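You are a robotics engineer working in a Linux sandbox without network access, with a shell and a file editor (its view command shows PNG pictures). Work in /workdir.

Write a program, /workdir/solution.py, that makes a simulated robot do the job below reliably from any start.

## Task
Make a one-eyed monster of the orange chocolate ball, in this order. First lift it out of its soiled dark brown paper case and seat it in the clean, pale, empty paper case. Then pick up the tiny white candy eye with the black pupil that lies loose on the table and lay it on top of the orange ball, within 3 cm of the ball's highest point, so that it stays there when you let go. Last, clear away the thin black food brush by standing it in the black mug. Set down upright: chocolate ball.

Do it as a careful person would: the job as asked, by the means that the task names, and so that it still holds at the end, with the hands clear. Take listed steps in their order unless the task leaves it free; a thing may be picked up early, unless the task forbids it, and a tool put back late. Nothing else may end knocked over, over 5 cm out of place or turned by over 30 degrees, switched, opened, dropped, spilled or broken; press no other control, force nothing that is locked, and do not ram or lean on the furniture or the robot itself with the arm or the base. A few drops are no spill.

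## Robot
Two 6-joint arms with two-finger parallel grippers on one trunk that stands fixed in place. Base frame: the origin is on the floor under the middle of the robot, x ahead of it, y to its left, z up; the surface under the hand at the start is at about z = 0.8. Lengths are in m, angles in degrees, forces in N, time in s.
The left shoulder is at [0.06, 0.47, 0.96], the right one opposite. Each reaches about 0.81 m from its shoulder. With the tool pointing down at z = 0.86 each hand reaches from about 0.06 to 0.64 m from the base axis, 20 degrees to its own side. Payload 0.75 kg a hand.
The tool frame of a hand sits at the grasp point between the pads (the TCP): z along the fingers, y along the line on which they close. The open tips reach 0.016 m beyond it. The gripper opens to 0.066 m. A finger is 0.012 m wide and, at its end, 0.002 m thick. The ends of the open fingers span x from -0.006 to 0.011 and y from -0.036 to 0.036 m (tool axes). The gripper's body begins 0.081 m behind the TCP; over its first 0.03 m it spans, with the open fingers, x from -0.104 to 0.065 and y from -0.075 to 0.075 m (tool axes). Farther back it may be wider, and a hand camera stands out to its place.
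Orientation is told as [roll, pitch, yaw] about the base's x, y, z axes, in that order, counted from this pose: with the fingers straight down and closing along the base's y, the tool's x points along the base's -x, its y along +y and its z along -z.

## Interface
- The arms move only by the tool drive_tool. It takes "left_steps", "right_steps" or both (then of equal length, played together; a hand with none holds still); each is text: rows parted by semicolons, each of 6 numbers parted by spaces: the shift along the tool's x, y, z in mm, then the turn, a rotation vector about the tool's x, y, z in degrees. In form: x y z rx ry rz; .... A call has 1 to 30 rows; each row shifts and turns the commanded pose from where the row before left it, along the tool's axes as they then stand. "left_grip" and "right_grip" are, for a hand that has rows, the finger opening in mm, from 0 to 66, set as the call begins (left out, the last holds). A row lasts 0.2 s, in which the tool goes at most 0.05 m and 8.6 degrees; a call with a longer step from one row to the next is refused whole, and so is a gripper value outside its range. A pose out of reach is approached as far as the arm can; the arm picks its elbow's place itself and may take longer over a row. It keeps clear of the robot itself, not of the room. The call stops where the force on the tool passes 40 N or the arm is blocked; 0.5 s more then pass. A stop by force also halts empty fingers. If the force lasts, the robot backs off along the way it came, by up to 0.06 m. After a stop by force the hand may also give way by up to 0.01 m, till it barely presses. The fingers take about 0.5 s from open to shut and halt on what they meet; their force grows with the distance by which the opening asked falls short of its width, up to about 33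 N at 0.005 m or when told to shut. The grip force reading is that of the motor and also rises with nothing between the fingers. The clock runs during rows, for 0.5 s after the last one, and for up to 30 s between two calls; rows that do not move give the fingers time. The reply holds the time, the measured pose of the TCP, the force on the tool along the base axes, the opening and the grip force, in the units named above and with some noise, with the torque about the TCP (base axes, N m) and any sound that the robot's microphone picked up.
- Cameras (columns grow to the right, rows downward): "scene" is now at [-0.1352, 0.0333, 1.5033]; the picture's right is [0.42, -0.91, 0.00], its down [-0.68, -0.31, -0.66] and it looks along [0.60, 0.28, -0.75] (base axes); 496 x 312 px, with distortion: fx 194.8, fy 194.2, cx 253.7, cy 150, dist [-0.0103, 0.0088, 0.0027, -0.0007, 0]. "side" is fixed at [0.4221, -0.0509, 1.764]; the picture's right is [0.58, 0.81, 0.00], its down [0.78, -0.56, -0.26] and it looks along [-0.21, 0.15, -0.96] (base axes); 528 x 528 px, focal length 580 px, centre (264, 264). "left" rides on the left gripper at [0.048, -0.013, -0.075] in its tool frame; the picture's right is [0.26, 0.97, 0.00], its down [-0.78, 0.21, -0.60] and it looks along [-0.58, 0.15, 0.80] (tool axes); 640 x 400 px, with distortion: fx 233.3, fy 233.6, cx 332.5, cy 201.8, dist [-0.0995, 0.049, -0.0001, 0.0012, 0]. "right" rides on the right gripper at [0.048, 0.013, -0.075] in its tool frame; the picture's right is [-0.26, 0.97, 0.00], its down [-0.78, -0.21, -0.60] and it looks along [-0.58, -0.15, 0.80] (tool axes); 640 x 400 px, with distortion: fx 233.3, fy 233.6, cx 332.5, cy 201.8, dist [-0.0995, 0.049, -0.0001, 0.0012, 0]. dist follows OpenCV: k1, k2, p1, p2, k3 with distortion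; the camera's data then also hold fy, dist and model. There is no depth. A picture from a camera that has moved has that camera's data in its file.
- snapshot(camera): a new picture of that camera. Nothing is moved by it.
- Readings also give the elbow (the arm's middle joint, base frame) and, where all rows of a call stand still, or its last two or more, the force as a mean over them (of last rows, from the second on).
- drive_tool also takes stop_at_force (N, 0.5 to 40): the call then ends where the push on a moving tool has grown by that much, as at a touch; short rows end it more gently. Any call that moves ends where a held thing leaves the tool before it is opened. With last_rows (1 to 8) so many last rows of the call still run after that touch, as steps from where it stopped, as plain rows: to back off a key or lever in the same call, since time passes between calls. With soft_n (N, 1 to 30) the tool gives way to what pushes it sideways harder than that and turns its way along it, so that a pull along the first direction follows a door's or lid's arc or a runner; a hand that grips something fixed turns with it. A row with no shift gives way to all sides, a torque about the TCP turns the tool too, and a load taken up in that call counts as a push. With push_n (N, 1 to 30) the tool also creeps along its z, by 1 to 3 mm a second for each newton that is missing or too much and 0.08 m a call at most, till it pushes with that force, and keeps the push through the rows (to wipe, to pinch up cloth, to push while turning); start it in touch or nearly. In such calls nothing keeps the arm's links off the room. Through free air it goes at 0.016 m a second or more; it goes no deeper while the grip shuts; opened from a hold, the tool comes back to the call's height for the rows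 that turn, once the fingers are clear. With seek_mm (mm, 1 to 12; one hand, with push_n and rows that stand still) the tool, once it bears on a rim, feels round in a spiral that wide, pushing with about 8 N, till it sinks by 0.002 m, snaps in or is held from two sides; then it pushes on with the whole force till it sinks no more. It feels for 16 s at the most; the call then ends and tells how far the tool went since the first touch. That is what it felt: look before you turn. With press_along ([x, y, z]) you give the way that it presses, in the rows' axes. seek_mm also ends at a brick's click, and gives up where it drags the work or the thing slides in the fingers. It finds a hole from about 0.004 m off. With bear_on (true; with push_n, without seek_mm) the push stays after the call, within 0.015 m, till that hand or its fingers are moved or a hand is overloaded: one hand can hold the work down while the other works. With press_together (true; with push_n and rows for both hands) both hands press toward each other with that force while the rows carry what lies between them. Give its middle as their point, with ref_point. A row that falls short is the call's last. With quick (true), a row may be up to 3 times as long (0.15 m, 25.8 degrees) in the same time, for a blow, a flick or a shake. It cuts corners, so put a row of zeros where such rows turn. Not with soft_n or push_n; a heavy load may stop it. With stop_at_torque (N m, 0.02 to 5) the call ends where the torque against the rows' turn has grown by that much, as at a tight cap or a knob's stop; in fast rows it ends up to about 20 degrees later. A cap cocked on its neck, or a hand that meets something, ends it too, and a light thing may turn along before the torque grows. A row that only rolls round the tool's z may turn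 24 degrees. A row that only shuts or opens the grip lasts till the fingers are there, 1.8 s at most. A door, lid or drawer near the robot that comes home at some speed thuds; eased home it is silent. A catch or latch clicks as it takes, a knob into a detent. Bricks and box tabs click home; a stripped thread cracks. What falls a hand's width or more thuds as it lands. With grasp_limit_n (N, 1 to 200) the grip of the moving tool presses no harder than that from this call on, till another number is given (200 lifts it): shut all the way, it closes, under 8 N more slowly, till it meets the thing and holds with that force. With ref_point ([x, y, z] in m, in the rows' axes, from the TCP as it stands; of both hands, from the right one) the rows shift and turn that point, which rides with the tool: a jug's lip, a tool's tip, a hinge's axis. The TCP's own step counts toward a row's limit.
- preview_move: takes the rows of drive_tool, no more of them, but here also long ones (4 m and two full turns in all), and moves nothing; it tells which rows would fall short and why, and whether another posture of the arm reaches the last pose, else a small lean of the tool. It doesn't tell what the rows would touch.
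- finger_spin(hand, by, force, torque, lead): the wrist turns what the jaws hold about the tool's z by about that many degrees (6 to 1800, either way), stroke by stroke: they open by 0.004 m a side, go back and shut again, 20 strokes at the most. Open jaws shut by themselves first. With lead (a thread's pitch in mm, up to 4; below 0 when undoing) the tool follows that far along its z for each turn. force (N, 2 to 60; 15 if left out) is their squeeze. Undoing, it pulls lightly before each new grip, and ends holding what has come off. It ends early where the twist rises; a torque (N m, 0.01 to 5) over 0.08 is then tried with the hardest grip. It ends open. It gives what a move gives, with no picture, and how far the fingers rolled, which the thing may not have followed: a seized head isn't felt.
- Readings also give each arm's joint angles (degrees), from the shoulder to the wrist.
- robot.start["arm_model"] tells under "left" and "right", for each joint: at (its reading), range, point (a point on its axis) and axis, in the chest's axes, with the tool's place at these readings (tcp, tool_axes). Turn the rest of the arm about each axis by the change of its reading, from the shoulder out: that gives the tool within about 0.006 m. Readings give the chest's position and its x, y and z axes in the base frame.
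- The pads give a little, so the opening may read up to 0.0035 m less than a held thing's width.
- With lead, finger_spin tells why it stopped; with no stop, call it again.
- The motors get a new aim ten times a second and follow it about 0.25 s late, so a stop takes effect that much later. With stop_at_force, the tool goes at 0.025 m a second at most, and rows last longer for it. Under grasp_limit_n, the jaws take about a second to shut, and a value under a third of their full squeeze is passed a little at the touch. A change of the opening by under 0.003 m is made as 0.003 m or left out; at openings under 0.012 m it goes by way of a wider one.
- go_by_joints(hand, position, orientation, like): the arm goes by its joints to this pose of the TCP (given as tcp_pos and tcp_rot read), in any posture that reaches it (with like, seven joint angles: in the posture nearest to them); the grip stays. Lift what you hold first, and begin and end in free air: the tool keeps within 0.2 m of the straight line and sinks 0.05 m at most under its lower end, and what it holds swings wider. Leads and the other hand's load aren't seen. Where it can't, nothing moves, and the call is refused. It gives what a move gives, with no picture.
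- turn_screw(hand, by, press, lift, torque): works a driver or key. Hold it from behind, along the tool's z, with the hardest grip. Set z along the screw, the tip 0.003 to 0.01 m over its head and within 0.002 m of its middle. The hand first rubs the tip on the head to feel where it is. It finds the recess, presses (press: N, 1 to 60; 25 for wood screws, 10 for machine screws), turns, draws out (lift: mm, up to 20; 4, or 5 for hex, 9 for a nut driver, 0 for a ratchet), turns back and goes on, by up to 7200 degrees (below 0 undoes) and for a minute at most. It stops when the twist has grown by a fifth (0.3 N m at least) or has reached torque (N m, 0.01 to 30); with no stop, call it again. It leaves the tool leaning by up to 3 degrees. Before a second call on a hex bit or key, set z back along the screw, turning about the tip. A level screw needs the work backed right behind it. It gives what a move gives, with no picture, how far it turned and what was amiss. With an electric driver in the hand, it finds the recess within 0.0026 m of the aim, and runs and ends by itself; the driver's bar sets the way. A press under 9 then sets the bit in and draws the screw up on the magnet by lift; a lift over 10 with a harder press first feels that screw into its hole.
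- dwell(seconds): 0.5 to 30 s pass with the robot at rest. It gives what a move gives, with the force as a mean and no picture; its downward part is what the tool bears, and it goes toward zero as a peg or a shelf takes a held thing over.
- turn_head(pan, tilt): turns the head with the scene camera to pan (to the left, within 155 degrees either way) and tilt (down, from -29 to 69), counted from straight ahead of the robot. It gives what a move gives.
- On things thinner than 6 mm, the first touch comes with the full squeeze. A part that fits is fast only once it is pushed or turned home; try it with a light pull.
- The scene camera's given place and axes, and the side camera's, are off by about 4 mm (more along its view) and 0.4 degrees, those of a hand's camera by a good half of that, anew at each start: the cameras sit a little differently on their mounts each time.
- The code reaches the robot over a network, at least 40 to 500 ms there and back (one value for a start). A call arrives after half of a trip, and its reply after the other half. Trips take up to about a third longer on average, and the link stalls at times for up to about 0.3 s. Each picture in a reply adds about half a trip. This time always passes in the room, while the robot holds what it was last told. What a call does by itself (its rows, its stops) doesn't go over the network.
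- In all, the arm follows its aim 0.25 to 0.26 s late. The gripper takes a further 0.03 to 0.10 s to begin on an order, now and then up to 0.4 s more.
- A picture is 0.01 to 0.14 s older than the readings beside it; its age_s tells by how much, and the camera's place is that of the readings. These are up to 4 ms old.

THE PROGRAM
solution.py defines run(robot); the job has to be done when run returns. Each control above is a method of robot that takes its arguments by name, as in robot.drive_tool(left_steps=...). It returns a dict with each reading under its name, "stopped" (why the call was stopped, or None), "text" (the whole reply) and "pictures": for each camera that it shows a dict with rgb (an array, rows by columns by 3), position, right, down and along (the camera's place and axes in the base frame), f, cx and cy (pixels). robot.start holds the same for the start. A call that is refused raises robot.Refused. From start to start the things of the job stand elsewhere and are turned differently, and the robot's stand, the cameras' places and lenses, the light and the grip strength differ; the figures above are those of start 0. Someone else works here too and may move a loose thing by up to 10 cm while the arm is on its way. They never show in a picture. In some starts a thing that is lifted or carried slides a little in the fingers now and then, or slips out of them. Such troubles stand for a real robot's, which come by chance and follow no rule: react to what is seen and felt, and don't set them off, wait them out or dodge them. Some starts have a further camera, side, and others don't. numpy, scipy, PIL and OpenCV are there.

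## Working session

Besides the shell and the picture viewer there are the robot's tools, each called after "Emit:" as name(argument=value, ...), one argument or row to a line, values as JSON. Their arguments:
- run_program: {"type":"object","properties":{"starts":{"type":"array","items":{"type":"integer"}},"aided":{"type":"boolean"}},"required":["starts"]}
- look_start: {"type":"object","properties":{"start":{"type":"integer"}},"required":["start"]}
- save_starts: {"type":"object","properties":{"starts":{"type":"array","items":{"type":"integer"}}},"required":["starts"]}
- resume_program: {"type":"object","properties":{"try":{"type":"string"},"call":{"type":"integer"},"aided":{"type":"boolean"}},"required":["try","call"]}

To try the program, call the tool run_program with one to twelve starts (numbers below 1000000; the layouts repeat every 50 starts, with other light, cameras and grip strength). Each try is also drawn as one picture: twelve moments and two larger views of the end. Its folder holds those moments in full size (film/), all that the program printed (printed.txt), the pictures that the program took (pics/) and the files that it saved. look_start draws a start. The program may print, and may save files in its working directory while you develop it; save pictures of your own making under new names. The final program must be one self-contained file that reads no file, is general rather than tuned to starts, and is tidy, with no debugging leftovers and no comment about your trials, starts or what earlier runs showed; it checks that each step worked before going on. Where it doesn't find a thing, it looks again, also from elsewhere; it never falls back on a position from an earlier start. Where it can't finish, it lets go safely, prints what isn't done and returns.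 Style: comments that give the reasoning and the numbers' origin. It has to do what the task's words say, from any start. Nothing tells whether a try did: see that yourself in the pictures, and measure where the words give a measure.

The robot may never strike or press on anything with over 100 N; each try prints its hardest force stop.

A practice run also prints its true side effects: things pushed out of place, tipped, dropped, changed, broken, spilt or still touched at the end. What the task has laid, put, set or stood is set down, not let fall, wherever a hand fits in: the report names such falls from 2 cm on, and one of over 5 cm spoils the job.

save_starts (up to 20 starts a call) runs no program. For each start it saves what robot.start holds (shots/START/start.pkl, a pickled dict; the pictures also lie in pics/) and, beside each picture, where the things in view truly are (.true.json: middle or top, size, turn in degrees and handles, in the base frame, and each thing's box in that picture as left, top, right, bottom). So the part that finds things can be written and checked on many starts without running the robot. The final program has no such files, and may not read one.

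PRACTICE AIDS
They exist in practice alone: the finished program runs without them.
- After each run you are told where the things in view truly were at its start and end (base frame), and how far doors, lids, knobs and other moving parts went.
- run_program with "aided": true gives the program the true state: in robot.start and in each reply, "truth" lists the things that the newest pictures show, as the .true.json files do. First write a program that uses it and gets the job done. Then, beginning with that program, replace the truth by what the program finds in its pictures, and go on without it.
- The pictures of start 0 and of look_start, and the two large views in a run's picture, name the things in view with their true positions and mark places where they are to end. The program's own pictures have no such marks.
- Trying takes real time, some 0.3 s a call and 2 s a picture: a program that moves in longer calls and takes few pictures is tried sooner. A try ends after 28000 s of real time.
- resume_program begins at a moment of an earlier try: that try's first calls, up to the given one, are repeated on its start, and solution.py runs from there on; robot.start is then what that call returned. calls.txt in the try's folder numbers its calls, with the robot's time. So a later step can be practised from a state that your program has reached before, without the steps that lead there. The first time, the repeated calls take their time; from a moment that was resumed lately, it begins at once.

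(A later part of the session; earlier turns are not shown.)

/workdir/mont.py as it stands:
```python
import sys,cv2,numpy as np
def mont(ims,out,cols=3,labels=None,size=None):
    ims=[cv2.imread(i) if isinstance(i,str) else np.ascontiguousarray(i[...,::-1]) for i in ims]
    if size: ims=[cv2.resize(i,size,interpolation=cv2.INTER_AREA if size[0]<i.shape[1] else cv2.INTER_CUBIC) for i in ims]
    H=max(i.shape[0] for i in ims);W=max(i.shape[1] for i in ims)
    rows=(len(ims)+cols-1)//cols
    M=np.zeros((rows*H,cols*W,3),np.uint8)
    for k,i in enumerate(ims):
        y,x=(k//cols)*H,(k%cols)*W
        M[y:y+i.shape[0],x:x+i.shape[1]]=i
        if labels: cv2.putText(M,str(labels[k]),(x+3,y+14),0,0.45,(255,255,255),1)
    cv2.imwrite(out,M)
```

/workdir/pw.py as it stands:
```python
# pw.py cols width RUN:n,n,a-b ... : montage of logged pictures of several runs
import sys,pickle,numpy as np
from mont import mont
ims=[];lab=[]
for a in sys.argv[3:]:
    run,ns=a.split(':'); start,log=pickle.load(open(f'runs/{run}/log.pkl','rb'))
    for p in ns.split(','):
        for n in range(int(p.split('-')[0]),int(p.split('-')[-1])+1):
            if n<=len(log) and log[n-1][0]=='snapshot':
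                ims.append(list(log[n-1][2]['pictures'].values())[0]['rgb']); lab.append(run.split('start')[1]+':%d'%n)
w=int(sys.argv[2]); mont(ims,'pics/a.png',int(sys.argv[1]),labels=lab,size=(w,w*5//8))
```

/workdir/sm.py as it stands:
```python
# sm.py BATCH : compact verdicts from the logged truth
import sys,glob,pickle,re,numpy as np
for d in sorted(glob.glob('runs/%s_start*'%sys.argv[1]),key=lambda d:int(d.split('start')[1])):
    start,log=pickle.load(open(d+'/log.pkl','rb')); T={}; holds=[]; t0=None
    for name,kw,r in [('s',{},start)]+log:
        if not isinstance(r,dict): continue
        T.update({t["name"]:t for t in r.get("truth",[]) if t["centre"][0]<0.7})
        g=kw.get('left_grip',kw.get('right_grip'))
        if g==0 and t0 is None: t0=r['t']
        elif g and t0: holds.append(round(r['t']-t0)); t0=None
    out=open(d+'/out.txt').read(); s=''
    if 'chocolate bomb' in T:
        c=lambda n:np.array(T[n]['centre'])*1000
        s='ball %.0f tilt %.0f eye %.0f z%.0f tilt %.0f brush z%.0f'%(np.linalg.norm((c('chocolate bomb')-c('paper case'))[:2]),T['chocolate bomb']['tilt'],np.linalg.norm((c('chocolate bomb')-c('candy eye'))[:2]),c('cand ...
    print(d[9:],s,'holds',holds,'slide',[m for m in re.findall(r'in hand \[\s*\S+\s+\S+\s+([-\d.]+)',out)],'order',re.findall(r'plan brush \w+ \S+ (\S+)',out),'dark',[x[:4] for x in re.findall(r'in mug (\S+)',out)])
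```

Emit:
run_program(
  starts=[64,66,67,68,70,71,72,74,75,76,77,78],
)

```text
start 64: the program ran to its end; ended at 239 s after 126 calls; force stops 0; side effects: none; picture: runs/032_start64/film.png
truly, at the start (base frame, m): chocolate bomb middle [0.43, -0.14, 0.833], turned -90.0 degrees; paper case middle [0.409, 0.007, 0.814], turned -114.0 degrees; candy eye middle [0.293, -0.171, 0.802], turned 93.0 degrees; food brush middle [0.29, 0.135, 0.803], turned 25.0 degrees; mug middle [0.438, 0.169, 0.847], turned -83.0 degrees; soiled paper case middle [0.43, -0.14, 0.814], turned -90.0 degrees
truly, at the end (base frame, m): chocolate bomb middle [0.407, 0.006, 0.833], turned -78.0 degrees; paper case middle [0.409, 0.007, 0.814], turned -114.0 degrees; candy eye middle [0.409, 0.008, 0.867], turned 93.0 degrees; food brush middle [0.443, 0.17, 0.874], turned 111.0 degrees; mug middle [0.438, 0.169, 0.847], turned -83.0 degrees; round piping nozzle middle [0.522, -0.444, 0.814], turned -4.0 degrees; soiled paper case middle [0.43, -0.14, 0.814], turned -90.0 degrees; round-tip piping bag middle [0.519, -0.538, 0.82]; candle remote middle [0.58, 0.52, 0.807], turned -90.0 degrees; grass piping nozzle middle [0.601, -0.444, 0.814], turned -177.0 degrees; sponge middle [0.545, 0.67, 0.816]; right table drawer middle [0.471, -0.32, 0.683], slid to 0.0 (shut 0.0, open 0.36); grass-tip piping bag middle [0.602, -0.538, 0.821]; left table drawer middle [0.471, 0.32, 0.683], slid to 0.0 (shut 0.0, open 0.36)
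truly, parts that move: right table drawer slides from 0 (shut) to 360 (open) mm: 0 at the start, 0 to 0 on the way, 0 at the end; remote off button slides from 0 (shut) to 2 (open) mm: -0 at the start, -0 to -0 on the way, -0 at the end; remote on button slides from 0 (shut) to 2 (open) mm: -0 at the start, -0 to -0 on the way, -0 at the end; left table drawer slides from 0 (shut) to 360 (open) mm: 0 at the start, 0 to 0 on the way, 0 at the end; dial turns from 0 (shut) to 355 (open) degrees: 0 at the start, 0 to 0 on the way, 0 at the end; string lights switch slides from -12 (shut) to 0 (open) mm: -0 at the start, -0 to -0 on the way, -0 at the end
125 All done.

start 66: the program ran to its end; ended at 207 s after 124 calls; force stops 0; side effects: none; picture: runs/032_start66/film.png
truly, at the start (base frame, m): chocolate bomb middle [0.43, -0.04, 0.833], turned -90.0 degrees; paper case middle [0.415, 0.142, 0.814], turned -89.0 degrees; candy eye middle [0.32, -0.005, 0.802], turned -95.0 degrees; food brush middle [0.314, 0.122, 0.803], turned -64.0 degrees; mug middle [0.413, 0.336, 0.847], turned -56.0 degrees; soiled paper case middle [0.43, -0.04, 0.814], turned -90.0 degrees; skeleton hand ornament middle [0.648, 0.268, 0.821], turned -90.0 degrees; left eye of the bomb middle [0.655, 0.11, 0.866], turned -79.0 degrees; right eye of the bomb middle [0.663, 0.094, 0.866], turned -116.0 degrees
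truly, at the end (base frame, m): chocolate bomb middle [0.415, 0.143, 0.833], turned -79.0 degrees; paper case middle [0.415, 0.142, 0.814], turned -89.0 degrees; candy eye middle [0.411, 0.145, 0.867], turned -79.0 degrees; food brush middle [0.4, 0.373, 0.875], turned -81.0 degrees; mug middle [0.413, 0.336, 0.847], turned -56.0 degrees; round piping nozzle middle [0.522, -0.344, 0.814], turned -4.0 degrees; round-tip piping bag middle [0.519, -0.438, 0.82]; grass piping nozzle middle [0.601, -0.344, 0.814], turned -177.0 degrees; grass-tip piping bag middle [0.602, -0.438, 0.821]; candle remote middle [0.58, 0.62, 0.807], turned -90.0 degrees; left table drawer middle [0.471, 0.42, 0.683], slid to 0.0 (shut 0.0, open 0.36); soiled paper case middle [0.43, -0.04, 0.814], turned -90.0 degrees; right table drawer middle [0.471, -0.22, 0.683], slid to 0.0 (shut 0.0, open 0.36)
truly, parts that move: right table drawer slides from 0 (shut) to 360 (open) mm: 0 at the start, 0 to 0 on the way, 0 at the end; left table drawer slides from 0 (shut) to 360 (open) mm: 0 at the start, 0 to 0 on the way, 0 at the end; remote on button slides from 0 (shut) to 2 (open) mm: -0 at the start, -0 to -0 on the way, -0 at the end; remote off button slides from 0 (shut) to 2 (open) mm: -0 at the start, -0 to -0 on the way, -0 at the end
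123 All done.

start 67: the program ran to its end; ended at 229 s after 125 calls; force stops 0; side effects: none; picture: runs/032_start67/film.png
truly, at the start (base frame, m): chocolate bomb middle [0.43, -0.14, 0.833], turned -90.0 degrees; paper case middle [0.42, 0.016, 0.814], turned -109.0 degrees; candy eye middle [0.275, -0.122, 0.802], turned -118.0 degrees; food brush middle [0.273, 0.024, 0.803], turned 94.0 degrees; mug middle [0.382, 0.179, 0.847], turned 129.0 degrees; soiled paper case middle [0.43, -0.14, 0.814], turned -90.0 degrees
truly, at the end (base frame, m): chocolate bomb middle [0.419, 0.016, 0.833], turned -78.0 degrees; paper case middle [0.42, 0.016, 0.814], turned -109.0 degrees; candy eye middle [0.421, 0.019, 0.867], turned -120.0 degrees; food brush middle [0.38, 0.149, 0.874], turned 51.0 degrees; mug middle [0.382, 0.179, 0.847], turned 129.0 degrees; round piping nozzle middle [0.522, -0.444, 0.814], turned -4.0 degrees; soiled paper case middle [0.43, -0.14, 0.814], turned -90.0 degrees; round-tip piping bag middle [0.519, -0.538, 0.82]; candle remote middle [0.58, 0.52, 0.807], turned -90.0 degrees; grass piping nozzle middle [0.601, -0.444, 0.814], turned -177.0 degrees; sponge middle [0.545, 0.67, 0.816]; right table drawer middle [0.471, -0.32, 0.683], slid to 0.0 (shut 0.0, open 0.36); grass-tip piping bag middle [0.602, -0.538, 0.821]; left table drawer middle [0.471, 0.32, 0.683], slid to 0.0 (shut 0.0, open 0.36)
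truly, parts that move: right table drawer slides from 0 (shut) to 360 (open) mm: 0 at the start, 0 to 0 on the way, 0 at the end; left table drawer slides from 0 (shut) to 360 (open) mm: 0 at the start, 0 to 0 on the way, 0 at the end; remote off button slides from 0 (shut) to 2 (open) mm: -0 at the start, -0 to -0 on the way, -0 at the end; remote on button slides from 0 (shut) to 2 (open) mm: -0 at the start, -0 to -0 on the way, -0 at the end; dial turns from 0 (shut) to 355 (open) degrees: 0 at the start, 0 to 0 on the way, 0 at the end; string lights switch slides from -12 (shut) to 0 (open) mm: -0 at the start, -0 to -0 on the way, -0 at the end
 81 Trouble: the right arm was stopped: stopped in row 5 (right hand): the held thing left the tool; the commanded pose is now the measured one
124 All done.

start 68: the program ran to its end; ended at 285 s after 146 calls; force stops 0; side effects: none; picture: runs/032_start68/film.png
truly, at the start (base frame, m): chocolate bomb middle [0.43, -0.14, 0.833], turned -90.0 degrees; paper case middle [0.391, 0.015, 0.814], turned 22.0 degrees; candy eye middle [0.342, -0.075, 0.802], turned -46.0 degrees; food brush middle [0.306, 0.136, 0.803], turned -137.0 degrees; mug middle [0.435, 0.216, 0.847], turned 87.0 degrees; soiled paper case middle [0.43, -0.14, 0.814], turned -90.0 degrees; left eye of the bomb middle [0.655, 0.01, 0.866], turned -79.0 degrees
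truly, at the end (base frame, m): chocolate bomb middle [0.389, 0.016, 0.833], turned -75.0 degrees; paper case middle [0.39, 0.015, 0.814], turned 23.0 degrees; candy eye middle [0.386, 0.016, 0.867], turned -45.0 degrees; food brush middle [0.43, 0.186, 0.869], turned -121.0 degrees; mug middle [0.435, 0.216, 0.847], turned 87.0 degrees; round piping nozzle middle [0.522, -0.444, 0.814], turned -4.0 degrees; soiled paper case middle [0.43, -0.14, 0.814], turned -90.0 degrees; round-tip piping bag middle [0.519, -0.538, 0.82]; candle remote middle [0.58, 0.52, 0.807], turned -90.0 degrees; grass piping nozzle middle [0.601, -0.444, 0.814], turned -177.0 degrees; sponge middle [0.545, 0.67, 0.816]; right table drawer middle [0.471, -0.32, 0.683], slid to 0.0 (shut 0.0, open 0.36); grass-tip piping bag middle [0.602, -0.538, 0.821]; left table drawer middle [0.471, 0.32, 0.683], slid to 0.0 (shut 0.0, open 0.36)
truly, parts that move: right table drawer slides from 0 (shut) to 360 (open) mm: 0 at the start, 0 to 0 on the way, 0 at the end; left table drawer slides from 0 (shut) to 360 (open) mm: 0 at the start, 0 to 0 on the way, 0 at the end; remote off button slides from 0 (shut) to 2 (open) mm: -0 at the start, -0 to -0 on the way, -0 at the end; dial turns from 0 (shut) to 355 (open) degrees: 0 at the start, 0 to 0 on the way, 0 at the end; remote on button slides from 0 (shut) to 2 (open) mm: -0 at the start, -0 to -0 on the way, -0 at the end; string lights switch slides from -12 (shut) to 0 (open) mm: -0 at the start, -0 to -0 on the way, -0 at the end
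 93 Trouble: the mug isn't where it was
100 Trouble: the mug isn't where it was
107 Trouble: the mug isn't where it was
145 All done.

start 70: the program ran to its end; ended at 262 s after 144 calls; force stops 0; side effects: none; picture: runs/032_start70/film.png
truly, at the start (base frame, m): chocolate bomb middle [0.43, -0.14, 0.833], turned -90.0 degrees; paper case middle [0.404, 0.008, 0.814], turned 87.0 degrees; candy eye middle [0.246, -0.134, 0.802], turned -100.0 degrees; food brush middle [0.326, 0.054, 0.803], turned -95.0 degrees; mug middle [0.341, 0.227, 0.847], turned -171.0 degrees; soiled paper case middle [0.43, -0.14, 0.814], turned -90.0 degrees; left eye of the bomb middle [0.655, 0.01, 0.866], turned -79.0 degrees
truly, at the end (base frame, m): chocolate bomb middle [0.403, 0.008, 0.833], turned -78.0 degrees; paper case middle [0.404, 0.008, 0.814], turned 87.0 degrees; candy eye middle [0.398, 0.004, 0.867], turned -88.0 degrees; food brush middle [0.368, 0.249, 0.875], turned -119.0 degrees; mug middle [0.341, 0.227, 0.847], turned -171.0 degrees; round piping nozzle middle [0.522, -0.444, 0.814], turned -4.0 degrees; soiled paper case middle [0.43, -0.14, 0.814], turned -90.0 degrees; round-tip piping bag middle [0.519, -0.538, 0.82]; candle remote middle [0.58, 0.52, 0.807], turned -90.0 degrees; grass piping nozzle middle [0.601, -0.444, 0.814], turned -177.0 degrees; sponge middle [0.545, 0.67, 0.816]; right table drawer middle [0.471, -0.32, 0.683], slid to 0.0 (shut 0.0, open 0.36); grass-tip piping bag middle [0.602, -0.538, 0.821]; left table drawer middle [0.471, 0.32, 0.683], slid to 0.0 (shut 0.0, open 0.36); short flameless candle middle [0.698, -0.238, 0.875], turned -50.0 degrees
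truly, parts that move: right table drawer slides from 0 (shut) to 360 (open) mm: 0 at the start, 0 to 0 on the way, 0 at the end; left table drawer slides from 0 (shut) to 360 (open) mm: 0 at the start, 0 to 0 on the way, 0 at the end; remote off button slides from 0 (shut) to 2 (open) mm: -0 at the start, -0 to -0 on the way, -0 at the end; dial turns from 0 (shut) to 355 (open) degrees: 0 at the start, 0 to 0 on the way, 0 at the end; remote on button slides from 0 (shut) to 2 (open) mm: -0 at the start, -0 to -0 on the way, -0 at the end; string lights switch slides from -12 (shut) to 0 (open) mm: -0 at the start, -0 to -0 on the way, -0 at the end
 72 Trouble: the eye has moved
143 All done.

start 71: the program ran to its end; ended at 266 s after 127 calls; force stops 0; side effects: none; picture: runs/032_start71/film.png
truly, at the start (base frame, m): chocolate bomb middle [0.43, -0.04, 0.833], turned -90.0 degrees; paper case middle [0.318, 0.079, 0.814], turned 171.0 degrees; candy eye middle [0.236, -0.033, 0.802], turned 178.0 degrees; food brush middle [0.285, 0.17, 0.803], turned -160.0 degrees; mug middle [0.341, 0.322, 0.847], turned 107.0 degrees; soiled paper case middle [0.43, -0.04, 0.814], turned -90.0 degrees; skeleton hand ornament middle [0.648, 0.268, 0.821], turned -90.0 degrees; chocolate bomb with eyes middle [0.661, 0.103, 0.833], turned -90.0 degrees; paper case of the bomb with eyes middle [0.662, 0.1, 0.815], turned -70.0 degrees
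truly, at the end (base frame, m): chocolate bomb middle [0.317, 0.076, 0.833], turned -75.0 degrees; paper case middle [0.318, 0.079, 0.814], turned 171.0 degrees; candy eye middle [0.314, 0.079, 0.867], turned -168.0 degrees; food brush middle [0.351, 0.317, 0.869], turned 85.0 degrees; mug middle [0.341, 0.322, 0.847], turned 107.0 degrees; round piping nozzle middle [0.522, -0.344, 0.814], turned -4.0 degrees; round-tip piping bag middle [0.519, -0.438, 0.82]; grass piping nozzle middle [0.601, -0.344, 0.814], turned -177.0 degrees; grass-tip piping bag middle [0.602, -0.438, 0.821]; remote off button middle [0.566, 0.62, 0.815], slid to -0.0 (shut 0.0, open 0.002); candle remote middle [0.58, 0.62, 0.807], turned -90.0 degrees; left table drawer middle [0.471, 0.42, 0.683], slid to 0.0 (shut 0.0, open 0.36); soiled paper case middle [0.43, -0.04, 0.814], turned -90.0 degrees; remote on button middle [0.601, 0.62, 0.815], slid to -0.0 (shut 0.0, open 0.002); right table drawer middle [0.471, -0.22, 0.683], slid to 0.0 (shut 0.0, open 0.36)
truly, parts that move: right table drawer slides from 0 (shut) to 360 (open) mm: 0 at the start, 0 to 0 on the way, 0 at the end; remote off button slides from 0 (shut) to 2 (open) mm: -0 at the start, -0 to -0 on the way, -0 at the end; left table drawer slides from 0 (shut) to 360 (open) mm: 0 at the start, 0 to 0 on the way, 0 at the end; remote on button slides from 0 (shut) to 2 (open) mm: -0 at the start, -0 to -0 on the way, -0 at the end
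126 All done.

start 72: the program ran to its end; ended at 261 s after 133 calls; force stops 0; side effects: none; picture: runs/032_start72/film.png
truly, at the start (base frame, m): chocolate bomb middle [0.48, -0.09, 0.833], turned -90.0 degrees; paper case middle [0.454, 0.053, 0.814], turned 156.0 degrees; candy eye middle [0.36, -0.115, 0.802], turned -141.0 degrees; food brush middle [0.351, 0.034, 0.803], turned 84.0 degrees; mug middle [0.447, 0.206, 0.847], turned 93.0 degrees; soiled paper case middle [0.48, -0.09, 0.814], turned -90.0 degrees
truly, at the end (base frame, m): chocolate bomb middle [0.454, 0.05, 0.833], turned -79.0 degrees; paper case middle [0.455, 0.053, 0.814], turned 156.0 degrees; candy eye middle [0.453, 0.049, 0.867], turned -137.0 degrees; food brush middle [0.441, 0.17, 0.873], turned 68.0 degrees; mug middle [0.447, 0.206, 0.847], turned 93.0 degrees; round piping nozzle middle [0.572, -0.394, 0.814], turned -4.0 degrees; round-tip piping bag middle [0.569, -0.488, 0.82]; soiled paper case middle [0.48, -0.09, 0.814], turned -90.0 degrees; grass piping nozzle middle [0.651, -0.394, 0.814], turned -177.0 degrees; candle remote middle [0.63, 0.57, 0.807], turned -90.0 degrees; left table drawer middle [0.521, 0.37, 0.683], slid to 0.0 (shut 0.0, open 0.36); grass-tip piping bag middle [0.652, -0.488, 0.821]; right table drawer middle [0.521, -0.27, 0.683], slid to 0.0 (shut 0.0, open 0.36)
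truly, parts that move: right table drawer slides from 0 (shut) to 360 (open) mm: 0 at the start, 0 to 0 on the way, 0 at the end; left table drawer slides from 0 (shut) to 360 (open) mm: 0 at the start, 0 to 0 on the way, 0 at the end; remote off button slides from 0 (shut) to 2 (open) mm: -0 at the start, -0 to -0 on the way, -0 at the end; remote on button slides from 0 (shut) to 2 (open) mm: -0 at the start, -0 to -0 on the way, -0 at the end; string lights switch slides from -12 (shut) to 0 (open) mm: -0 at the start, -0 to -0 on the way, -0 at the end
132 All done.

start 74: the program ran to its end; ended at 254 s after 133 calls; force stops 0; side effects: none; picture: runs/032_start74/film.png
truly, at the start (base frame, m): chocolate bomb middle [0.43, -0.04, 0.833], turned -90.0 degrees; paper case middle [0.413, 0.13, 0.814], turned 15.0 degrees; candy eye middle [0.313, 0.015, 0.802], turned 116.0 degrees; food brush middle [0.284, 0.166, 0.803], turned 117.0 degrees; mug middle [0.396, 0.358, 0.847], turned 56.0 degrees; soiled paper case middle [0.43, -0.04, 0.814], turned -90.0 degrees
truly, at the end (base frame, m): chocolate bomb middle [0.413, 0.129, 0.833], turned -80.0 degrees; paper case middle [0.413, 0.13, 0.814], turned 15.0 degrees; candy eye middle [0.413, 0.126, 0.867], turned 133.0 degrees; food brush middle [0.399, 0.329, 0.874], turned 141.0 degrees; mug middle [0.396, 0.358, 0.847], turned 56.0 degrees; round piping nozzle middle [0.522, -0.344, 0.814], turned -4.0 degrees; round-tip piping bag middle [0.519, -0.438, 0.82]; grass piping nozzle middle [0.601, -0.344, 0.814], turned -177.0 degrees; grass-tip piping bag middle [0.602, -0.438, 0.821]; candle remote middle [0.58, 0.62, 0.807], turned -90.0 degrees; left table drawer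 middle [0.471, 0.42, 0.683], slid to 0.0 (shut 0.0, open 0.36); soiled paper case middle [0.43, -0.04, 0.814], turned -90.0 degrees; right table drawer middle [0.471, -0.22, 0.683], slid to 0.0 (shut 0.0, open 0.36)
truly, parts that move: right table drawer slides from 0 (shut) to 360 (open) mm: 0 at the start, 0 to 0 on the way, 0 at the end; left table drawer slides from 0 (shut) to 360 (open) mm: 0 at the start, 0 to 0 on the way, 0 at the end; remote on button slides from 0 (shut) to 2 (open) mm: -0 at the start, -0 to -0 on the way, -0 at the end; remote off button slides from 0 (shut) to 2 (open) mm: -0 at the start, -0 to -0 on the way, -0 at the end
132 All done.

start 75: the program ran to its end; ended at 254 s after 125 calls; force stops 0; side effects: none; picture: runs/032_start75/film.png
truly, at the start (base frame, m): chocolate bomb middle [0.43, -0.09, 0.833], turned -90.0 degrees; paper case middle [0.413, 0.068, 0.814], turned 81.0 degrees; candy eye middle [0.33, -0.141, 0.802], turned -111.0 degrees; food brush middle [0.293, 0.223, 0.803], turned -96.0 degrees; mug middle [0.387, 0.298, 0.847], turned 99.0 degrees; soiled paper case middle [0.43, -0.09, 0.814], turned -90.0 degrees; skeleton hand ornament middle [0.648, 0.218, 0.821], turned -90.0 degrees
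truly, at the end (base frame, m): chocolate bomb middle [0.413, 0.068, 0.833], turned -79.0 degrees; paper case middle [0.413, 0.068, 0.814], turned 81.0 degrees; candy eye middle [0.413, 0.068, 0.867], turned -104.0 degrees; food brush middle [0.386, 0.292, 0.869], turned 93.0 degrees; mug middle [0.387, 0.298, 0.847], turned 99.0 degrees; round piping nozzle middle [0.522, -0.394, 0.814], turned -4.0 degrees; round-tip piping bag middle [0.519, -0.488, 0.82]; soiled paper case middle [0.43, -0.09, 0.814], turned -90.0 degrees; grass piping nozzle middle [0.601, -0.394, 0.814], turned -177.0 degrees; candle remote middle [0.58, 0.57, 0.807], turned -90.0 degrees; grass-tip piping bag middle [0.602, -0.488, 0.821]; left table drawer middle [0.471, 0.37, 0.683], slid to 0.0 (shut 0.0, open 0.36); right table drawer middle [0.471, -0.27, 0.683], slid to 0.0 (shut 0.0, open 0.36); sponge middle [0.545, 0.72, 0.816]
truly, parts that move: right table drawer slides from 0 (shut) to 360 (open) mm: 0 at the start, 0 to 0 on the way, 0 at the end; left table drawer slides from 0 (shut) to 360 (open) mm: 0 at the start, 0 to 0 on the way, 0 at the end; remote off button slides from 0 (shut) to 2 (open) mm: -0 at the start, -0 to -0 on the way, -0 at the end; remote on button slides from 0 (shut) to 2 (open) mm: -0 at the start, -0 to -0 on the way, -0 at the end; string lights switch slides from -12 (shut) to 0 (open) mm: -0 at the start, -0 to -0 on the way, -0 at the end
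124 All done.

start 76: the program ran to its end; ended at 234 s after 125 calls; force stops 0; side effects: none; picture: runs/032_start76/film.png
truly, at the start (base frame, m): chocolate bomb middle [0.48, -0.04, 0.833], turned -90.0 degrees; paper case middle [0.448, 0.141, 0.814], turned -66.0 degrees; candy eye middle [0.495, 0.036, 0.802], turned -11.0 degrees; food brush middle [0.354, 0.094, 0.803], turned 85.0 degrees; mug middle [0.454, 0.277, 0.847], turned 108.0 degrees; soiled paper case middle [0.48, -0.04, 0.814], turned -90.0 degrees; skeleton hand ornament middle [0.698, 0.267, 0.821], turned -90.0 degrees; chocolate bomb with eyes middle [0.711, 0.103, 0.833], turned -90.0 degrees
truly, at the end (base frame, m): chocolate bomb middle [0.446, 0.139, 0.833], turned -50.0 degrees; paper case middle [0.448, 0.141, 0.814], turned -66.0 degrees; candy eye middle [0.447, 0.139, 0.867], turned 2.0 degrees; food brush middle [0.482, 0.255, 0.876], turned 166.0 degrees; mug middle [0.454, 0.277, 0.847], turned 108.0 degrees; round piping nozzle middle [0.572, -0.344, 0.814], turned -4.0 degrees; round-tip piping bag middle [0.569, -0.438, 0.82]; grass piping nozzle middle [0.651, -0.344, 0.814], turned -177.0 degrees; grass-tip piping bag middle [0.652, -0.438, 0.821]; soiled paper case middle [0.48, -0.041, 0.814], turned -90.0 degrees; left table drawer middle [0.521, 0.42, 0.683], slid to 0.0 (shut 0.0, open 0.36)
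truly, parts that move: left table drawer slides from 0 (shut) to 360 (open) mm: 0 at the start, 0 to 0 on the way, 0 at the end; right table drawer slides from 0 (shut) to 360 (open) mm: 0 at the start, 0 to 0 on the way, 0 at the end; remote off button slides from 0 (shut) to 2 (open) mm: -0 at the start, -0 to -0 on the way, -0 at the end; remote on button slides from 0 (shut) to 2 (open) mm: -0 at the start, -0 to -0 on the way, -0 at the end
124 All done.

start 77: the program ran to its end; ended at 304 s after 165 calls; force stops 0; side effects: none; picture: runs/032_start77/film.png
truly, at the start (base frame, m): chocolate bomb middle [0.48, -0.14, 0.833], turned -90.0 degrees; paper case middle [0.48, 0.0, 0.814], turned -90.0 degrees; candy eye middle [0.358, -0.151, 0.802], turned 40.0 degrees; food brush middle [0.393, 0.047, 0.803], turned 66.0 degrees; mug middle [0.469, 0.219, 0.847], turned -139.0 degrees; soiled paper case middle [0.48, -0.14, 0.814], turned -90.0 degrees
truly, at the end (base frame, m): chocolate bomb middle [0.48, -0.001, 0.833], turned -80.0 degrees; paper case middle [0.48, 0.0, 0.814], turned -90.0 degrees; candy eye middle [0.482, -0.002, 0.867], turned 58.0 degrees; food brush middle [0.49, 0.25, 0.875], turned -117.0 degrees; mug middle [0.469, 0.219, 0.847], turned -139.0 degrees; soiled paper case middle [0.48, -0.14, 0.814], turned -90.0 degrees; round piping nozzle middle [0.572, -0.444, 0.814], turned -4.0 degrees; round-tip piping bag middle [0.569, -0.538, 0.82]; candle remote middle [0.63, 0.52, 0.807], turned -90.0 degrees; sponge middle [0.595, 0.67, 0.816]; grass piping nozzle middle [0.651, -0.444, 0.814], turned -177.0 degrees; right table drawer middle [0.521, -0.32, 0.683], slid to 0.0 (shut 0.0, open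 0.36)
truly, parts that move: right table drawer slides from 0 (shut) to 360 (open) mm: 0 at the start, 0 to 0 on the way, 0 at the end; left table drawer slides from 0 (shut) to 360 (open) mm: 0 at the start, 0 to 0 on the way, 0 at the end; remote off button slides from 0 (shut) to 2 (open) mm: -0 at the start, -0 to -0 on the way, -0 at the end; dial turns from 0 (shut) to 355 (open) degrees: 0 at the start, 0 to 0 on the way, 0 at the end; remote on button slides from 0 (shut) to 2 (open) mm: -0 at the start, -0 to -0 on the way, -0 at the end; string lights switch slides from -12 (shut) to 0 (open) mm: -0 at the start, -0 to -0 on the way, -0 at the end
 79 Trouble: the right arm was stopped: stopped in row 8 (right hand): the held thing left the tool; the commanded pose is now the measured one
164 All done.

start 78: the program ran to its end; ended at 277 s after 128 calls; force stops 0; side effects: none; picture: runs/032_start78/film.png
truly, at the start (base frame, m): chocolate bomb middle [0.48, -0.09, 0.833], turned -90.0 degrees; paper case middle [0.481, 0.066, 0.814], turned -135.0 degrees; candy eye middle [0.345, 0.013, 0.802], turned -143.0 degrees; food brush middle [0.35, 0.113, 0.803], turned -90.0 degrees; mug middle [0.42, 0.216, 0.847], turned 76.0 degrees; soiled paper case middle [0.48, -0.09, 0.814], turned -90.0 degrees
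truly, at the end (base frame, m): chocolate bomb middle [0.482, 0.065, 0.833], turned -80.0 degrees; paper case middle [0.481, 0.066, 0.814], turned -135.0 degrees; candy eye middle [0.483, 0.065, 0.867], turned -118.0 degrees; food brush middle [0.415, 0.212, 0.869], turned 74.0 degrees; mug middle [0.42, 0.216, 0.847], turned 76.0 degrees; round piping nozzle middle [0.572, -0.394, 0.814], turned -4.0 degrees; round-tip piping bag middle [0.569, -0.488, 0.82]; soiled paper case middle [0.48, -0.09, 0.814], turned -90.0 degrees; grass piping nozzle middle [0.651, -0.394, 0.814], turned -177.0 degrees; candle remote middle [0.63, 0.57, 0.807], turned -90.0 degrees; right table drawer middle [0.521, -0.27, 0.683], slid to 0.0 (shut 0.0, open 0.36)
truly, parts that move: right table drawer slides from 0 (shut) to 360 (open) mm: 0 at the start, 0 to 0 on the way, 0 at the end; left table drawer slides from 0 (shut) to 360 (open) mm: 0 at the start, 0 to 0 on the way, 0 at the end; remote on button slides from 0 (shut) to 2 (open) mm: -0 at the start, -0 to -0 on the way, -0 at the end; remote off button slides from 0 (shut) to 2 (open) mm: -0 at the start, -0 to -0 on the way, -0 at the end; string lights switch slides from -12 (shut) to 0 (open) mm: -0 at the start, -0 to -0 on the way, -0 at the end
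127 All done.
```

```bash
cd /workdir; timeout 200 python sm.py 032 2>&1 | cut -c1-200; sed -n 1,400p runs/032_start68/out.txt | grep -n -i "mug\|Trouble" | cut -c1-160
```

```text
start64  holds [14, 12, 21] slide ['-0.49', '-0.56', '-16.04'] order ['1'] dark ['0.74']
start66  holds [12, 11, 23] slide ['-3.94', '-3.95', '-5.'] order ['1'] dark ['0.60']
start67  holds [12, 10, 21] slide ['-6.71', '-6.66', '42.7'] order ['1'] dark ['0.67']
start68  holds [13, 14, 19] slide ['-6.9', '-6.95', '39.29'] order ['-1'] dark ['0.76']
start70  holds [12, 17, 19] slide ['-6.2', '-6.18', '40.97'] order ['1'] dark ['0.58']
start71  holds [13, 12, 25] slide ['-6.73', '-6.91', '-15.28'] order ['-1'] dark ['0.23', '0.30', '0.65']
start72  holds [12, 10, 21] slide ['-6.32', '-6.48', '-1.07'] order ['1'] dark ['0.73']
start74  holds [15, 12, 22] slide ['-6.38', '-6.56', '-5.'] order ['1'] dark ['0.77']
start75  holds [13, 12, 24] slide ['-5.78', '-6.36', '-5.84'] order ['-1'] dark ['0.49']
start76  holds [14, 11, 23] slide ['-5.39', '-6.07', '-4.97'] order ['1'] dark ['0.60']
start77  holds [10, 7, 11, 23] slide ['-6.', '-6.11', '-7.39'] order ['1'] dark ['0.48']
start78  holds [17, 16, 30] slide ['-5.77', '-5.87', '-11.52'] order ['-1'] dark ['0.56']
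2: 34 # found mug [438. 204. 895.]
10: 37 # sight mug [array([ 1., -5.,  0.])]
11: 37 # mug contrast 0.826787119676601
13: 40 # sight mug [array([ 0., -5.,  0.])]
14: 40 # mug contrast 0.8455622761451003
27: 63 # sight mug [array([ 1., -5.,  0.])]
28: 63 # mug contrast 0.8395678447607542
31: 68 # sight mug [array([ 0., -5.,  0.])]
32: 68 # mug contrast 0.8450298954935596
48: 93 # sight mug []
49: 93 Trouble: the mug isn't where it was
50: 98 # search mug 0.3971216 [434. 204. 895.]
51:100 # sight mug []
52:100 Trouble: the mug isn't where it was
53:105 # search mug 0.38272732 [434. 204. 895.]
54:107 # sight mug []
55:107 Trouble: the mug isn't where it was
56:112 # search mug 0.42727524 [435. 204. 895.]
57:114 # sight mug [array([0., 1., 0.])]
61:119 # sight mug []
62:119 # mug contrast nan
68:130 # sight mug [array([ 3., -7.,  0.])]
69:130 # mug contrast 0.9079210501514459
72:136 # sight mug []
73:136 # mug contrast 0.850847874119809
74:140 # sight mug [array([-1., -1.,  0.])]
75:140 # brush in mug 0.7601396
```

```bash
cd /workdir; timeout 100 python pw.py 2 640 032_start68:93,98,100,114; cat src/f4_brush.py
```

```text
# ---------------------------------------------------------------- finding the brush

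def trace_brush(view, point, way):
    """Follow a dark line on the table from a point on it, both ways.

    Returns (length seen, [bristle end, handle end]), or None if it can't be the brush.
    """
    along, across = np.arange(-0.17, 0.17, 0.001), np.arange(-0.009, 0.0091, 0.0005)
    for reach in (0.025, 0.06, 0.17):
        side = np.cross(UP, way)
        strip = point + along[:, None, None] * way + across[:, None] * side
        grey = uniform_filter1d(view.sample(view.grey, strip), 3, axis=0)
        shown = view.shows(strip)
        # A finger may hide the table on one side.
        ground = np.where(shown[:, ::36], np.c_[grey[:, :5].mean(1), grey[:, -5:].mean(1)], 999).min(1)
        open_table = shown[:, 10:27].all(1) & (0.3 * view.wood() < ground) & (ground < 999)
        dark = np.maximum(0.92 - grey / ground[:, None], 0) * shown
        width = dark.sum(1) * 0.5   # mm of black: 4 at the brush's waist, 1 at its point
        runs = label(binary_closing(open_table & (width > 0.7), np.ones(7)))[0]
        run = np.nonzero(runs == np.bincount(runs[150:190], np.minimum(runs[150:190], 1)).argmax())[0]
        fit = run[(np.abs(along[run]) < reach) & open_table[run] & (width[run] > 0.7)]
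        if len(fit) < 20:
            return None
        centres = dark[fit] ** 2 @ across / (dark[fit] ** 2).sum(1)
        line = least_squares(lambda x: 1000 * (x[0] + x[1] * along[fit] - centres), [0, 0],
                             loss="cauchy", f_scale=0.5)
        point, way = point + side * line.x[0], unit(way + side * line.x[1])
    length, waist = along[run[-1]] - along[run[0]], np.percentile(width[run], 75)
    # The lace's threads are thinner, bent, and swell by 2 mm wherever others cross them.
    swell = np.percentile(np.abs(np.diff(width[run[::4]])), 85)
    if not (0.062 < length < BRUSH_L + 0.015 and 2.4 < waist < 7 and swell < 0.8
            and np.percentile(np.abs(line.fun), 80) < 0.6):
        return None
    # An end is the brush's own if bare table follows it; else it is hidden or over the edge.
    own = [open_table[max(run[0] - 6, 0):run[0]].all(), open_table[run[-1]:run[-1] + 6].all()]
    if not any(own) or (all(own) and length < BRUSH_L - 0.025):
        return None
    middle = np.mean(np.array([along[run[0]] + BRUSH_L / 2, along[run[-1]] - BRUSH_L / 2])[own])
    # Near the bristles it has half the width of its waist, near the other end over 0.8 of it.
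    stout = np.where(own, [width[run[8:25]].mean() / waist, width[run[-25:-8]].mean() / waist], 0.7)
    ends = point + np.outer(middle + np.array([-0.5, 0.5]) * BRUSH_L, way)
    return length, ends[np.argsort(stout)]


def find_brushes(view, zone=ZONE):
    """Thin, straight, black things on the table as (length seen, both ends), the longest first."""
    step = 0.002
    grid = level_grid(zone, BRUSH_Z, step)
    plan, valid = view.plan(blur(view.grey, 1.0), grid)
    plan, cells = plan * valid, np.indices(plan.shape).astype(np.float32)
    best, ways = np.zeros_like(plan), np.zeros(plan.shape + (3,))
    for way in circle(72)[:36]:
        # A line is darker than the table 8 mm to both sides of it, over 44 mm of its length.
        shift = np.float32([-way[1], way[0]])[:, None, None] * 0.008 / step
        ground = np.minimum(*(cv2.remap(plan, *(cells + sign * shift)[::-1], cv2.INTER_LINEAR)
                              for sign in (-1, 1)))
        dark = np.clip(1 - plan / (ground + 1), -0.3, 1) * valid * (ground > 0.3 * view.wood())
        kernel = cv2.line(np.zeros((23, 23), np.float32), np.int32(11.5 - 11 * way[1::-1]),
                          np.int32(11.5 + 11 * way[1::-1]), 1)
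        score = cv2.filter2D(dark, -1, kernel / kernel.sum())
        ways[score > best], best = way, np.maximum(score, best)
    traced = [trace_brush(view, grid[r, c], ways[r, c]) for r, c in peaks(best, 0.3, 15)[:6]]
    return sorted(filter(None, traced), key=lambda brush: -brush[0])


def brush_nearby(view, point, way):
    """The sideways shift, 10 mm at most, from a point to a dark line that runs this way, or None.

    This serves when the fingers hide too much of the table for the brush to be traced.
    """
    side = np.cross(UP, way)
    shifts = np.arange(-0.01, 0.0101, 0.0005)[:, None] * side
    points = point + shifts[:, None] + np.linspace(-0.02, 0.02, 21)[:, None] * way
    dark = uniform_filter1d(np.percentile(view.darkness(points, 0.005 * side), 60, axis=1), 5)
    print("# brush nearby", dark.max(), 1000 * shifts[dark.argmax()])  # DEV
    return shifts[dark.argmax()] if dark.max() > 0.25 else None


def standing_brush(view, mug):
    """How dark, against its two sides, the darkest line is that leads from a mug's floor to its rim."""
    feet = level_grid(np.repeat(mug[:2], 2) + [-0.033, 0.034, -0.033, 0.034], MUG_FLOOR, 0.003).reshape(-1, 3)
    feet = feet[np.linalg.norm((feet - mug)[:, :2], axis=1) < 0.034, None]
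    rests = mug + (RIM_R - 0.003) * circle(120)[:, None, None]
    points = feet + (rests - feet) * np.linspace(0.1, 0.85, 14)[:, None]
    aside = 0.005 * unit(np.cross(rests - feet, rests - view.place))
    # Only what shows well inside the mouth counts: the rim's own edge is a dark line too.
    rays = points - view.place
    inside = np.linalg.norm(view.place + rays * (MUG_Z - view.place[2]) / rays[..., 2:] - mug, axis=-1) < 0.032
    # The part that sticks out may show against the mug's handle, so it merely has to be black.
    upper = rests + unit(rests - feet) * np.linspace(0.005, 0.025, 5)[:, None]
    black = np.median(view.sample(view.grey, upper), -1) < 0.3 * view.wood()
    across = np.sum((feet - mug) * (rests - mug), -1)[..., 0] < 0
    return np.max(across * black * np.median(view.darkness(points, aside) * inside, -1))


def table_front(view):
    """The x of the table's front edge, where the dark floor gives way to the wood."""
    grid = level_grid((ZONE[0] - 0.04, 0.36, -0.2, 0.3), TABLE, 0.002)
    light = np.percentile(view.sample(view.grey, grid), 60, axis=1)
    return grid[2 + np.argmax(light[4:] - light[:-4]), 0, 0]
```

View /workdir/pics/a.png

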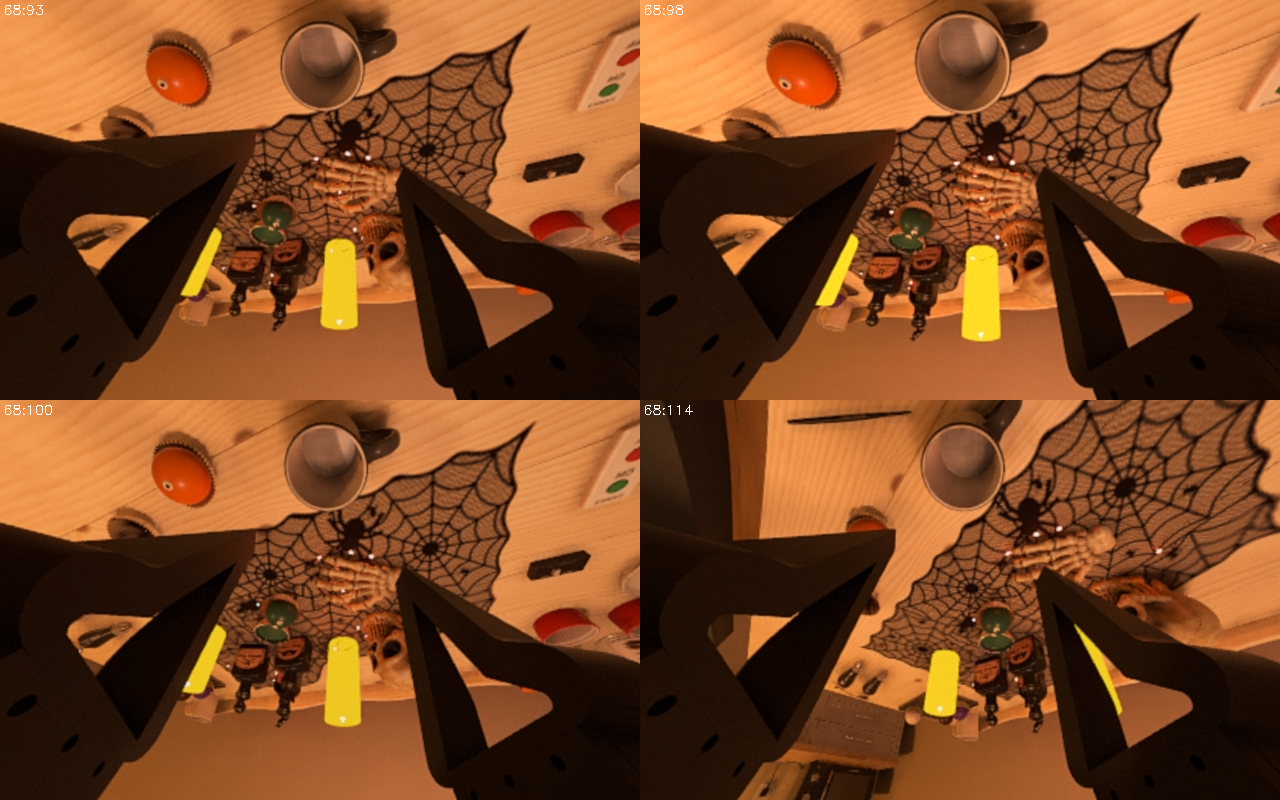

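```bash
cd /workdir; cat src/f3_case.py; cat rpl.py; grep -h "search mug" runs/0[23]*/out.txt | wc -l; grep -c "mug isn't" runs/0[23]*/out.txt | grep -v ":0"
```

```text
# ---------------------------------------------------------------- finding the clean case and the mug

def fit_circle(view, middle, radius, edges):
    """Fit a level circle to the places where edges(profiles) finds it along outward lines.

    Returns the middle, the share of the circle that shows, and the share that also fits.
    """
    out = circle(120)
    radii = radius + np.arange(-0.009, 0.0091, 0.00025)
    for _ in range(2):
        points = middle + out[:, None] * radii[:, None]
        shown = view.shows(points[:, ::18]).all(1)
        index, clear = edges(view.sample(view.rgb, points))
        found = (middle + out * (radii[0] + 0.00025 * index)[:, None])[shown & clear]
        if len(found) < 15:
            return middle, shown.mean(), 0.0

        def misses(xy):
            return 1000 * (np.linalg.norm(found[:, :2] - xy, axis=1) - radius)

        middle = np.r_[least_squares(misses, middle[:2], loss="cauchy", x_scale=0.001).x, middle[2]]
    return middle, shown.mean(), np.sum(np.abs(misses(middle[:2])) < 2) / len(out)


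def case_edges(profiles):
    """Going outward, the paper's shaded inside gives way to something at least a seventh lighter."""
    # The mean over five lines, two pleats, evens out the teeth of the rim.
    light = uniform_filter1d(profiles @ [0.0, 1.0, 1.5] + 10, 5, axis=0, mode="wrap")
    rise = np.log(light[:, 24:] / light[:, :-24])
    return half_way(light[..., None], rise.argmax(1), 24), rise.max(1) > 0.14


def find_cases(view, zone=ZONE, wary=True):
    """Pale paper cases as (share of the rim that fits, middle of the rim), the clearest first.

    Where one is known to be, less of its rim will do: the rest may have lace or shadow behind it.
    """
    step = 0.0015
    grid = level_grid(np.add(zone, [-0.05, 0.05, -0.05, 0.05]), CASE_Z, step)
    plan, valid = view.plan(np.log(view.rgb @ np.float32([0, 1, 1.5]) + 10), grid)
    slope = np.stack(np.gradient(blur(plan, 1.2, valid)), -1)
    # Faint and strong edges get the same vote, for the circles that they run round.
    slope *= (valid / (np.linalg.norm(slope, axis=-1) + 0.03))[..., None]
    kernel = ring(CASE_R / step)
    outward = np.indices(kernel.shape) - len(kernel) // 2
    votes = sum(cv2.filter2D(slope[..., k], -1, outward[k] * kernel / (kernel.sum() * CASE_R / step))
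                for k in (0, 1))
    cases = []
    for r, c in peaks(votes * in_zone(grid, zone).astype(np.float32), 0.12, 12)[:6]:
        middle, shown, fitting = fit_circle(view, grid[r, c], CASE_R, case_edges)
        if fitting < max(0.25, (0.6 if wary else 0.35) * shown):
            continue
        inside = view.seen(view.rgb, middle + np.vstack([0.02 * circle(60), 0.03 * circle(60)]))
        outside = view.seen(view.rgb, middle + 0.048 * circle(60))
        # The paper keeps about 0.45 of the table's green and 0.35 of its blue. The soiled case
        # and the mug are far darker, the ball has no blue, and the lace is full of threads.
        red, green, blue = np.median(inside, 0) / np.percentile(outside, 70, 0)
        if 0.27 < green < 0.7 and 0.17 < blue < 0.9 * red and view.threads(middle, 0.025) < 0.07:
            cases.append((fitting, middle))
    return sorted(cases, key=lambda case: -case[0])


def find_pleats(view, middle):
    """A case within 10 mm of middle, by the rhythm of its rim: (how well it keeps it, middle).

    This needs a close view, but only a third of the rim: the rest may be behind the ball.
    """
    middles = level_grid(np.repeat(middle[:2], 2) + [-0.01, 0.01, -0.01, 0.01], CASE_Z, 0.0007)
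    beat = np.tile([1, 1j, -1, -1j], PLEATS)
    total = 0
    for radius in (CASE_R - 0.0015, CASE_R):
        points = middles[:, :, None] + radius * circle(4 * PLEATS)
        # Two pleats at a time give a phase; faint and strong ones get the same vote.
        phase = uniform_filter1d(np.log(view.sample(view.grey, points)) * beat, 8, mode="wrap")
        shown = uniform_filter1d(1.0 * view.shows(points), 8, mode="wrap") > 0.99
        total = total + np.mean(shown * phase / (np.abs(phase) + 0.015), -1) / 2
    peak = np.unravel_index(np.abs(total).argmax(), total.shape)
    return abs(total[peak]) / max(shown[peak].mean(), 0.35), middles[peak]


def find_mugs(view, zone=ZONE):
    """Dark mugs as (clearness, middle of the rim), the clearest first.

    The rim is lighter than some of what lies beside it and darker than the rest, so only the
    direction of the edges counts; squaring the slope as a complex number drops its sign.
    """
    step = 0.001
    grid = level_grid(np.add(zone, [-0.05, 0.05, -0.05, 0.05]), MUG_Z, step)
    plan, valid = view.plan(np.log(view.rgb @ np.float32([0, 1, 1.5]) + 10), grid)
    slope = np.tensordot([1, 1j], np.gradient(blur(plan, 0.8, valid)), 1)
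    strength = blur(np.abs(slope) ** 2, 1.5, valid) + 0.015 ** 2   # the wood's grain stays below this
    kernel = ring(RIM_R / step).astype(np.float32)
    outward = np.exp(2j * np.angle(np.tensordot([1, 1j], np.indices(kernel.shape) - len(kernel) // 2, 1)))
    votes = sum(cv2.filter2D(blur(part(slope ** 2), 1.5, valid) * valid / strength, -1, part(outward) * kernel)
                for part in (np.real, np.imag))
    votes /= np.maximum(cv2.filter2D(np.float32(valid), -1, kernel), 0.6 * kernel.sum())
    mugs, red = [], view.rgb[..., 0] / view.wood(view.rgb[..., 0])
    for r, c in peaks(blur(votes, 1) * in_zone(grid, zone), 0.42, 15):
        middle = grid[r, c]
        body = np.vstack([at_height(middle, z) + 0.025 * circle(12) for z in (TABLE + 0.02, TABLE + 0.05)])
        body, ground = (view.seen(red, part) for part in (body, at_height(middle, TABLE) + 0.07 * circle(36)))
        # The inside keeps half of the table's red and the wall a quarter, but the ball 0.7.
        clearness = votes[r, c] - np.median(body)
        if (clearness > 0.22 and np.median(body) < 0.6 and np.percentile(ground, 75) > 0.65
                and view.threads(middle, 0.025) < 0.05):
            mugs.append((clearness, middle))
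    return sorted(mugs, key=lambda mug: -mug[0])


def mug_contrast(view, mug):
    """How much darker the foot of a mug within 9 mm of this place is than the table round it.

    This serves when a hand hides the rim. It is not a number if the foot is hidden too.
    """
    facing = np.arctan2(*(view.place - mug)[1::-1]) + np.radians(np.arange(-90, 91, 15))
    wall = np.vstack([0.031 * heading(facing) + UP * z for z in (0.008, 0.025, 0.045)])
    ground = np.vstack([0.049 * heading(facing)] + [0.049 * heading(facing[::12]) + UP * z for z in (0.02, 0.04)])
    middles = level_grid(np.repeat(mug[:2], 2) + [-0.009, 0.01, -0.009, 0.01], TABLE, 0.003).reshape(-1, 1, 3)
    # The glaze keeps a quarter of the table's light, and a shadow over a half.
    light = np.clip(view.grey / view.wood(), 0.25, 0.55) / 0.3
    (outside, some), (inside, more) = ((view.sample(light, middles + part), view.shows(middles + part))
                                       for part in (ground, wall))
    if min(some.mean(), more.mean()) < 0.5:
        return np.nan
    return np.max((outside * some).sum(1) / (some.sum(1) + 1e-6) - (inside * more).sum(1) / (more.sum(1) + 1e-6))


def handle_places(mug, view):
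    """Which of 36 directions the mug's handle may lie in: all but those where the table shows."""
    arc = np.array([[0.06, 0.076], [0.072, 0.055], [0.064, 0.035]])     # from the axis, above the table
    points = at_height(mug, TABLE) + circle(36)[:, None] * arc[:, :1] + UP * arc[:, 1:]
    # The handle is 10 mm thick and each point may be 4 mm off, so look all round it.
    near = points[:, :, None] + 0.004 * np.vstack([np.eye(3), -np.eye(3)])
    light = (view.sample(view.grey, near) > 0.55 * view.wood()) & view.shows(near)
    return ~light.all(2).any(1)


# replay a logged run offline with lib.py; replay(run, upto) returns the Job as it stood after call upto
import pickle,sys,io,contextlib,lib
from lib import *
class Stop(BaseException): pass
def replay(run,upto,quiet=True):
    start,log=pickle.load(open('/workdir/runs/%s/log.pkl'%run,'rb')); k=[0]; J=[]
    class R:
        class Refused(Exception): pass
        def __getattr__(s,name):
            def call(**kw):
                if k[0]>=upto: raise Stop
                assert log[k[0]][0]==name,(k[0],name,log[k[0]][0]); k[0]+=1; return log[k[0]-1][2]
            return call
    R.start=start
    init=Worker.__init__
    def i2(self,r): init(self,r); J.append(self)
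    Worker.__init__=i2
    try:
        with contextlib.redirect_stdout(io.StringIO() if quiet else sys.stdout): lib.run(R())
    except Stop: pass
    Worker.__init__=init
    return J[0]
np.set_printoptions(precision=1,suppress=True,linewidth=200)
6
runs/020_start2/out.txt:1
runs/022_start33/out.txt:1
runs/028_start58/out.txt:1
runs/032_start68/out.txt:3
```

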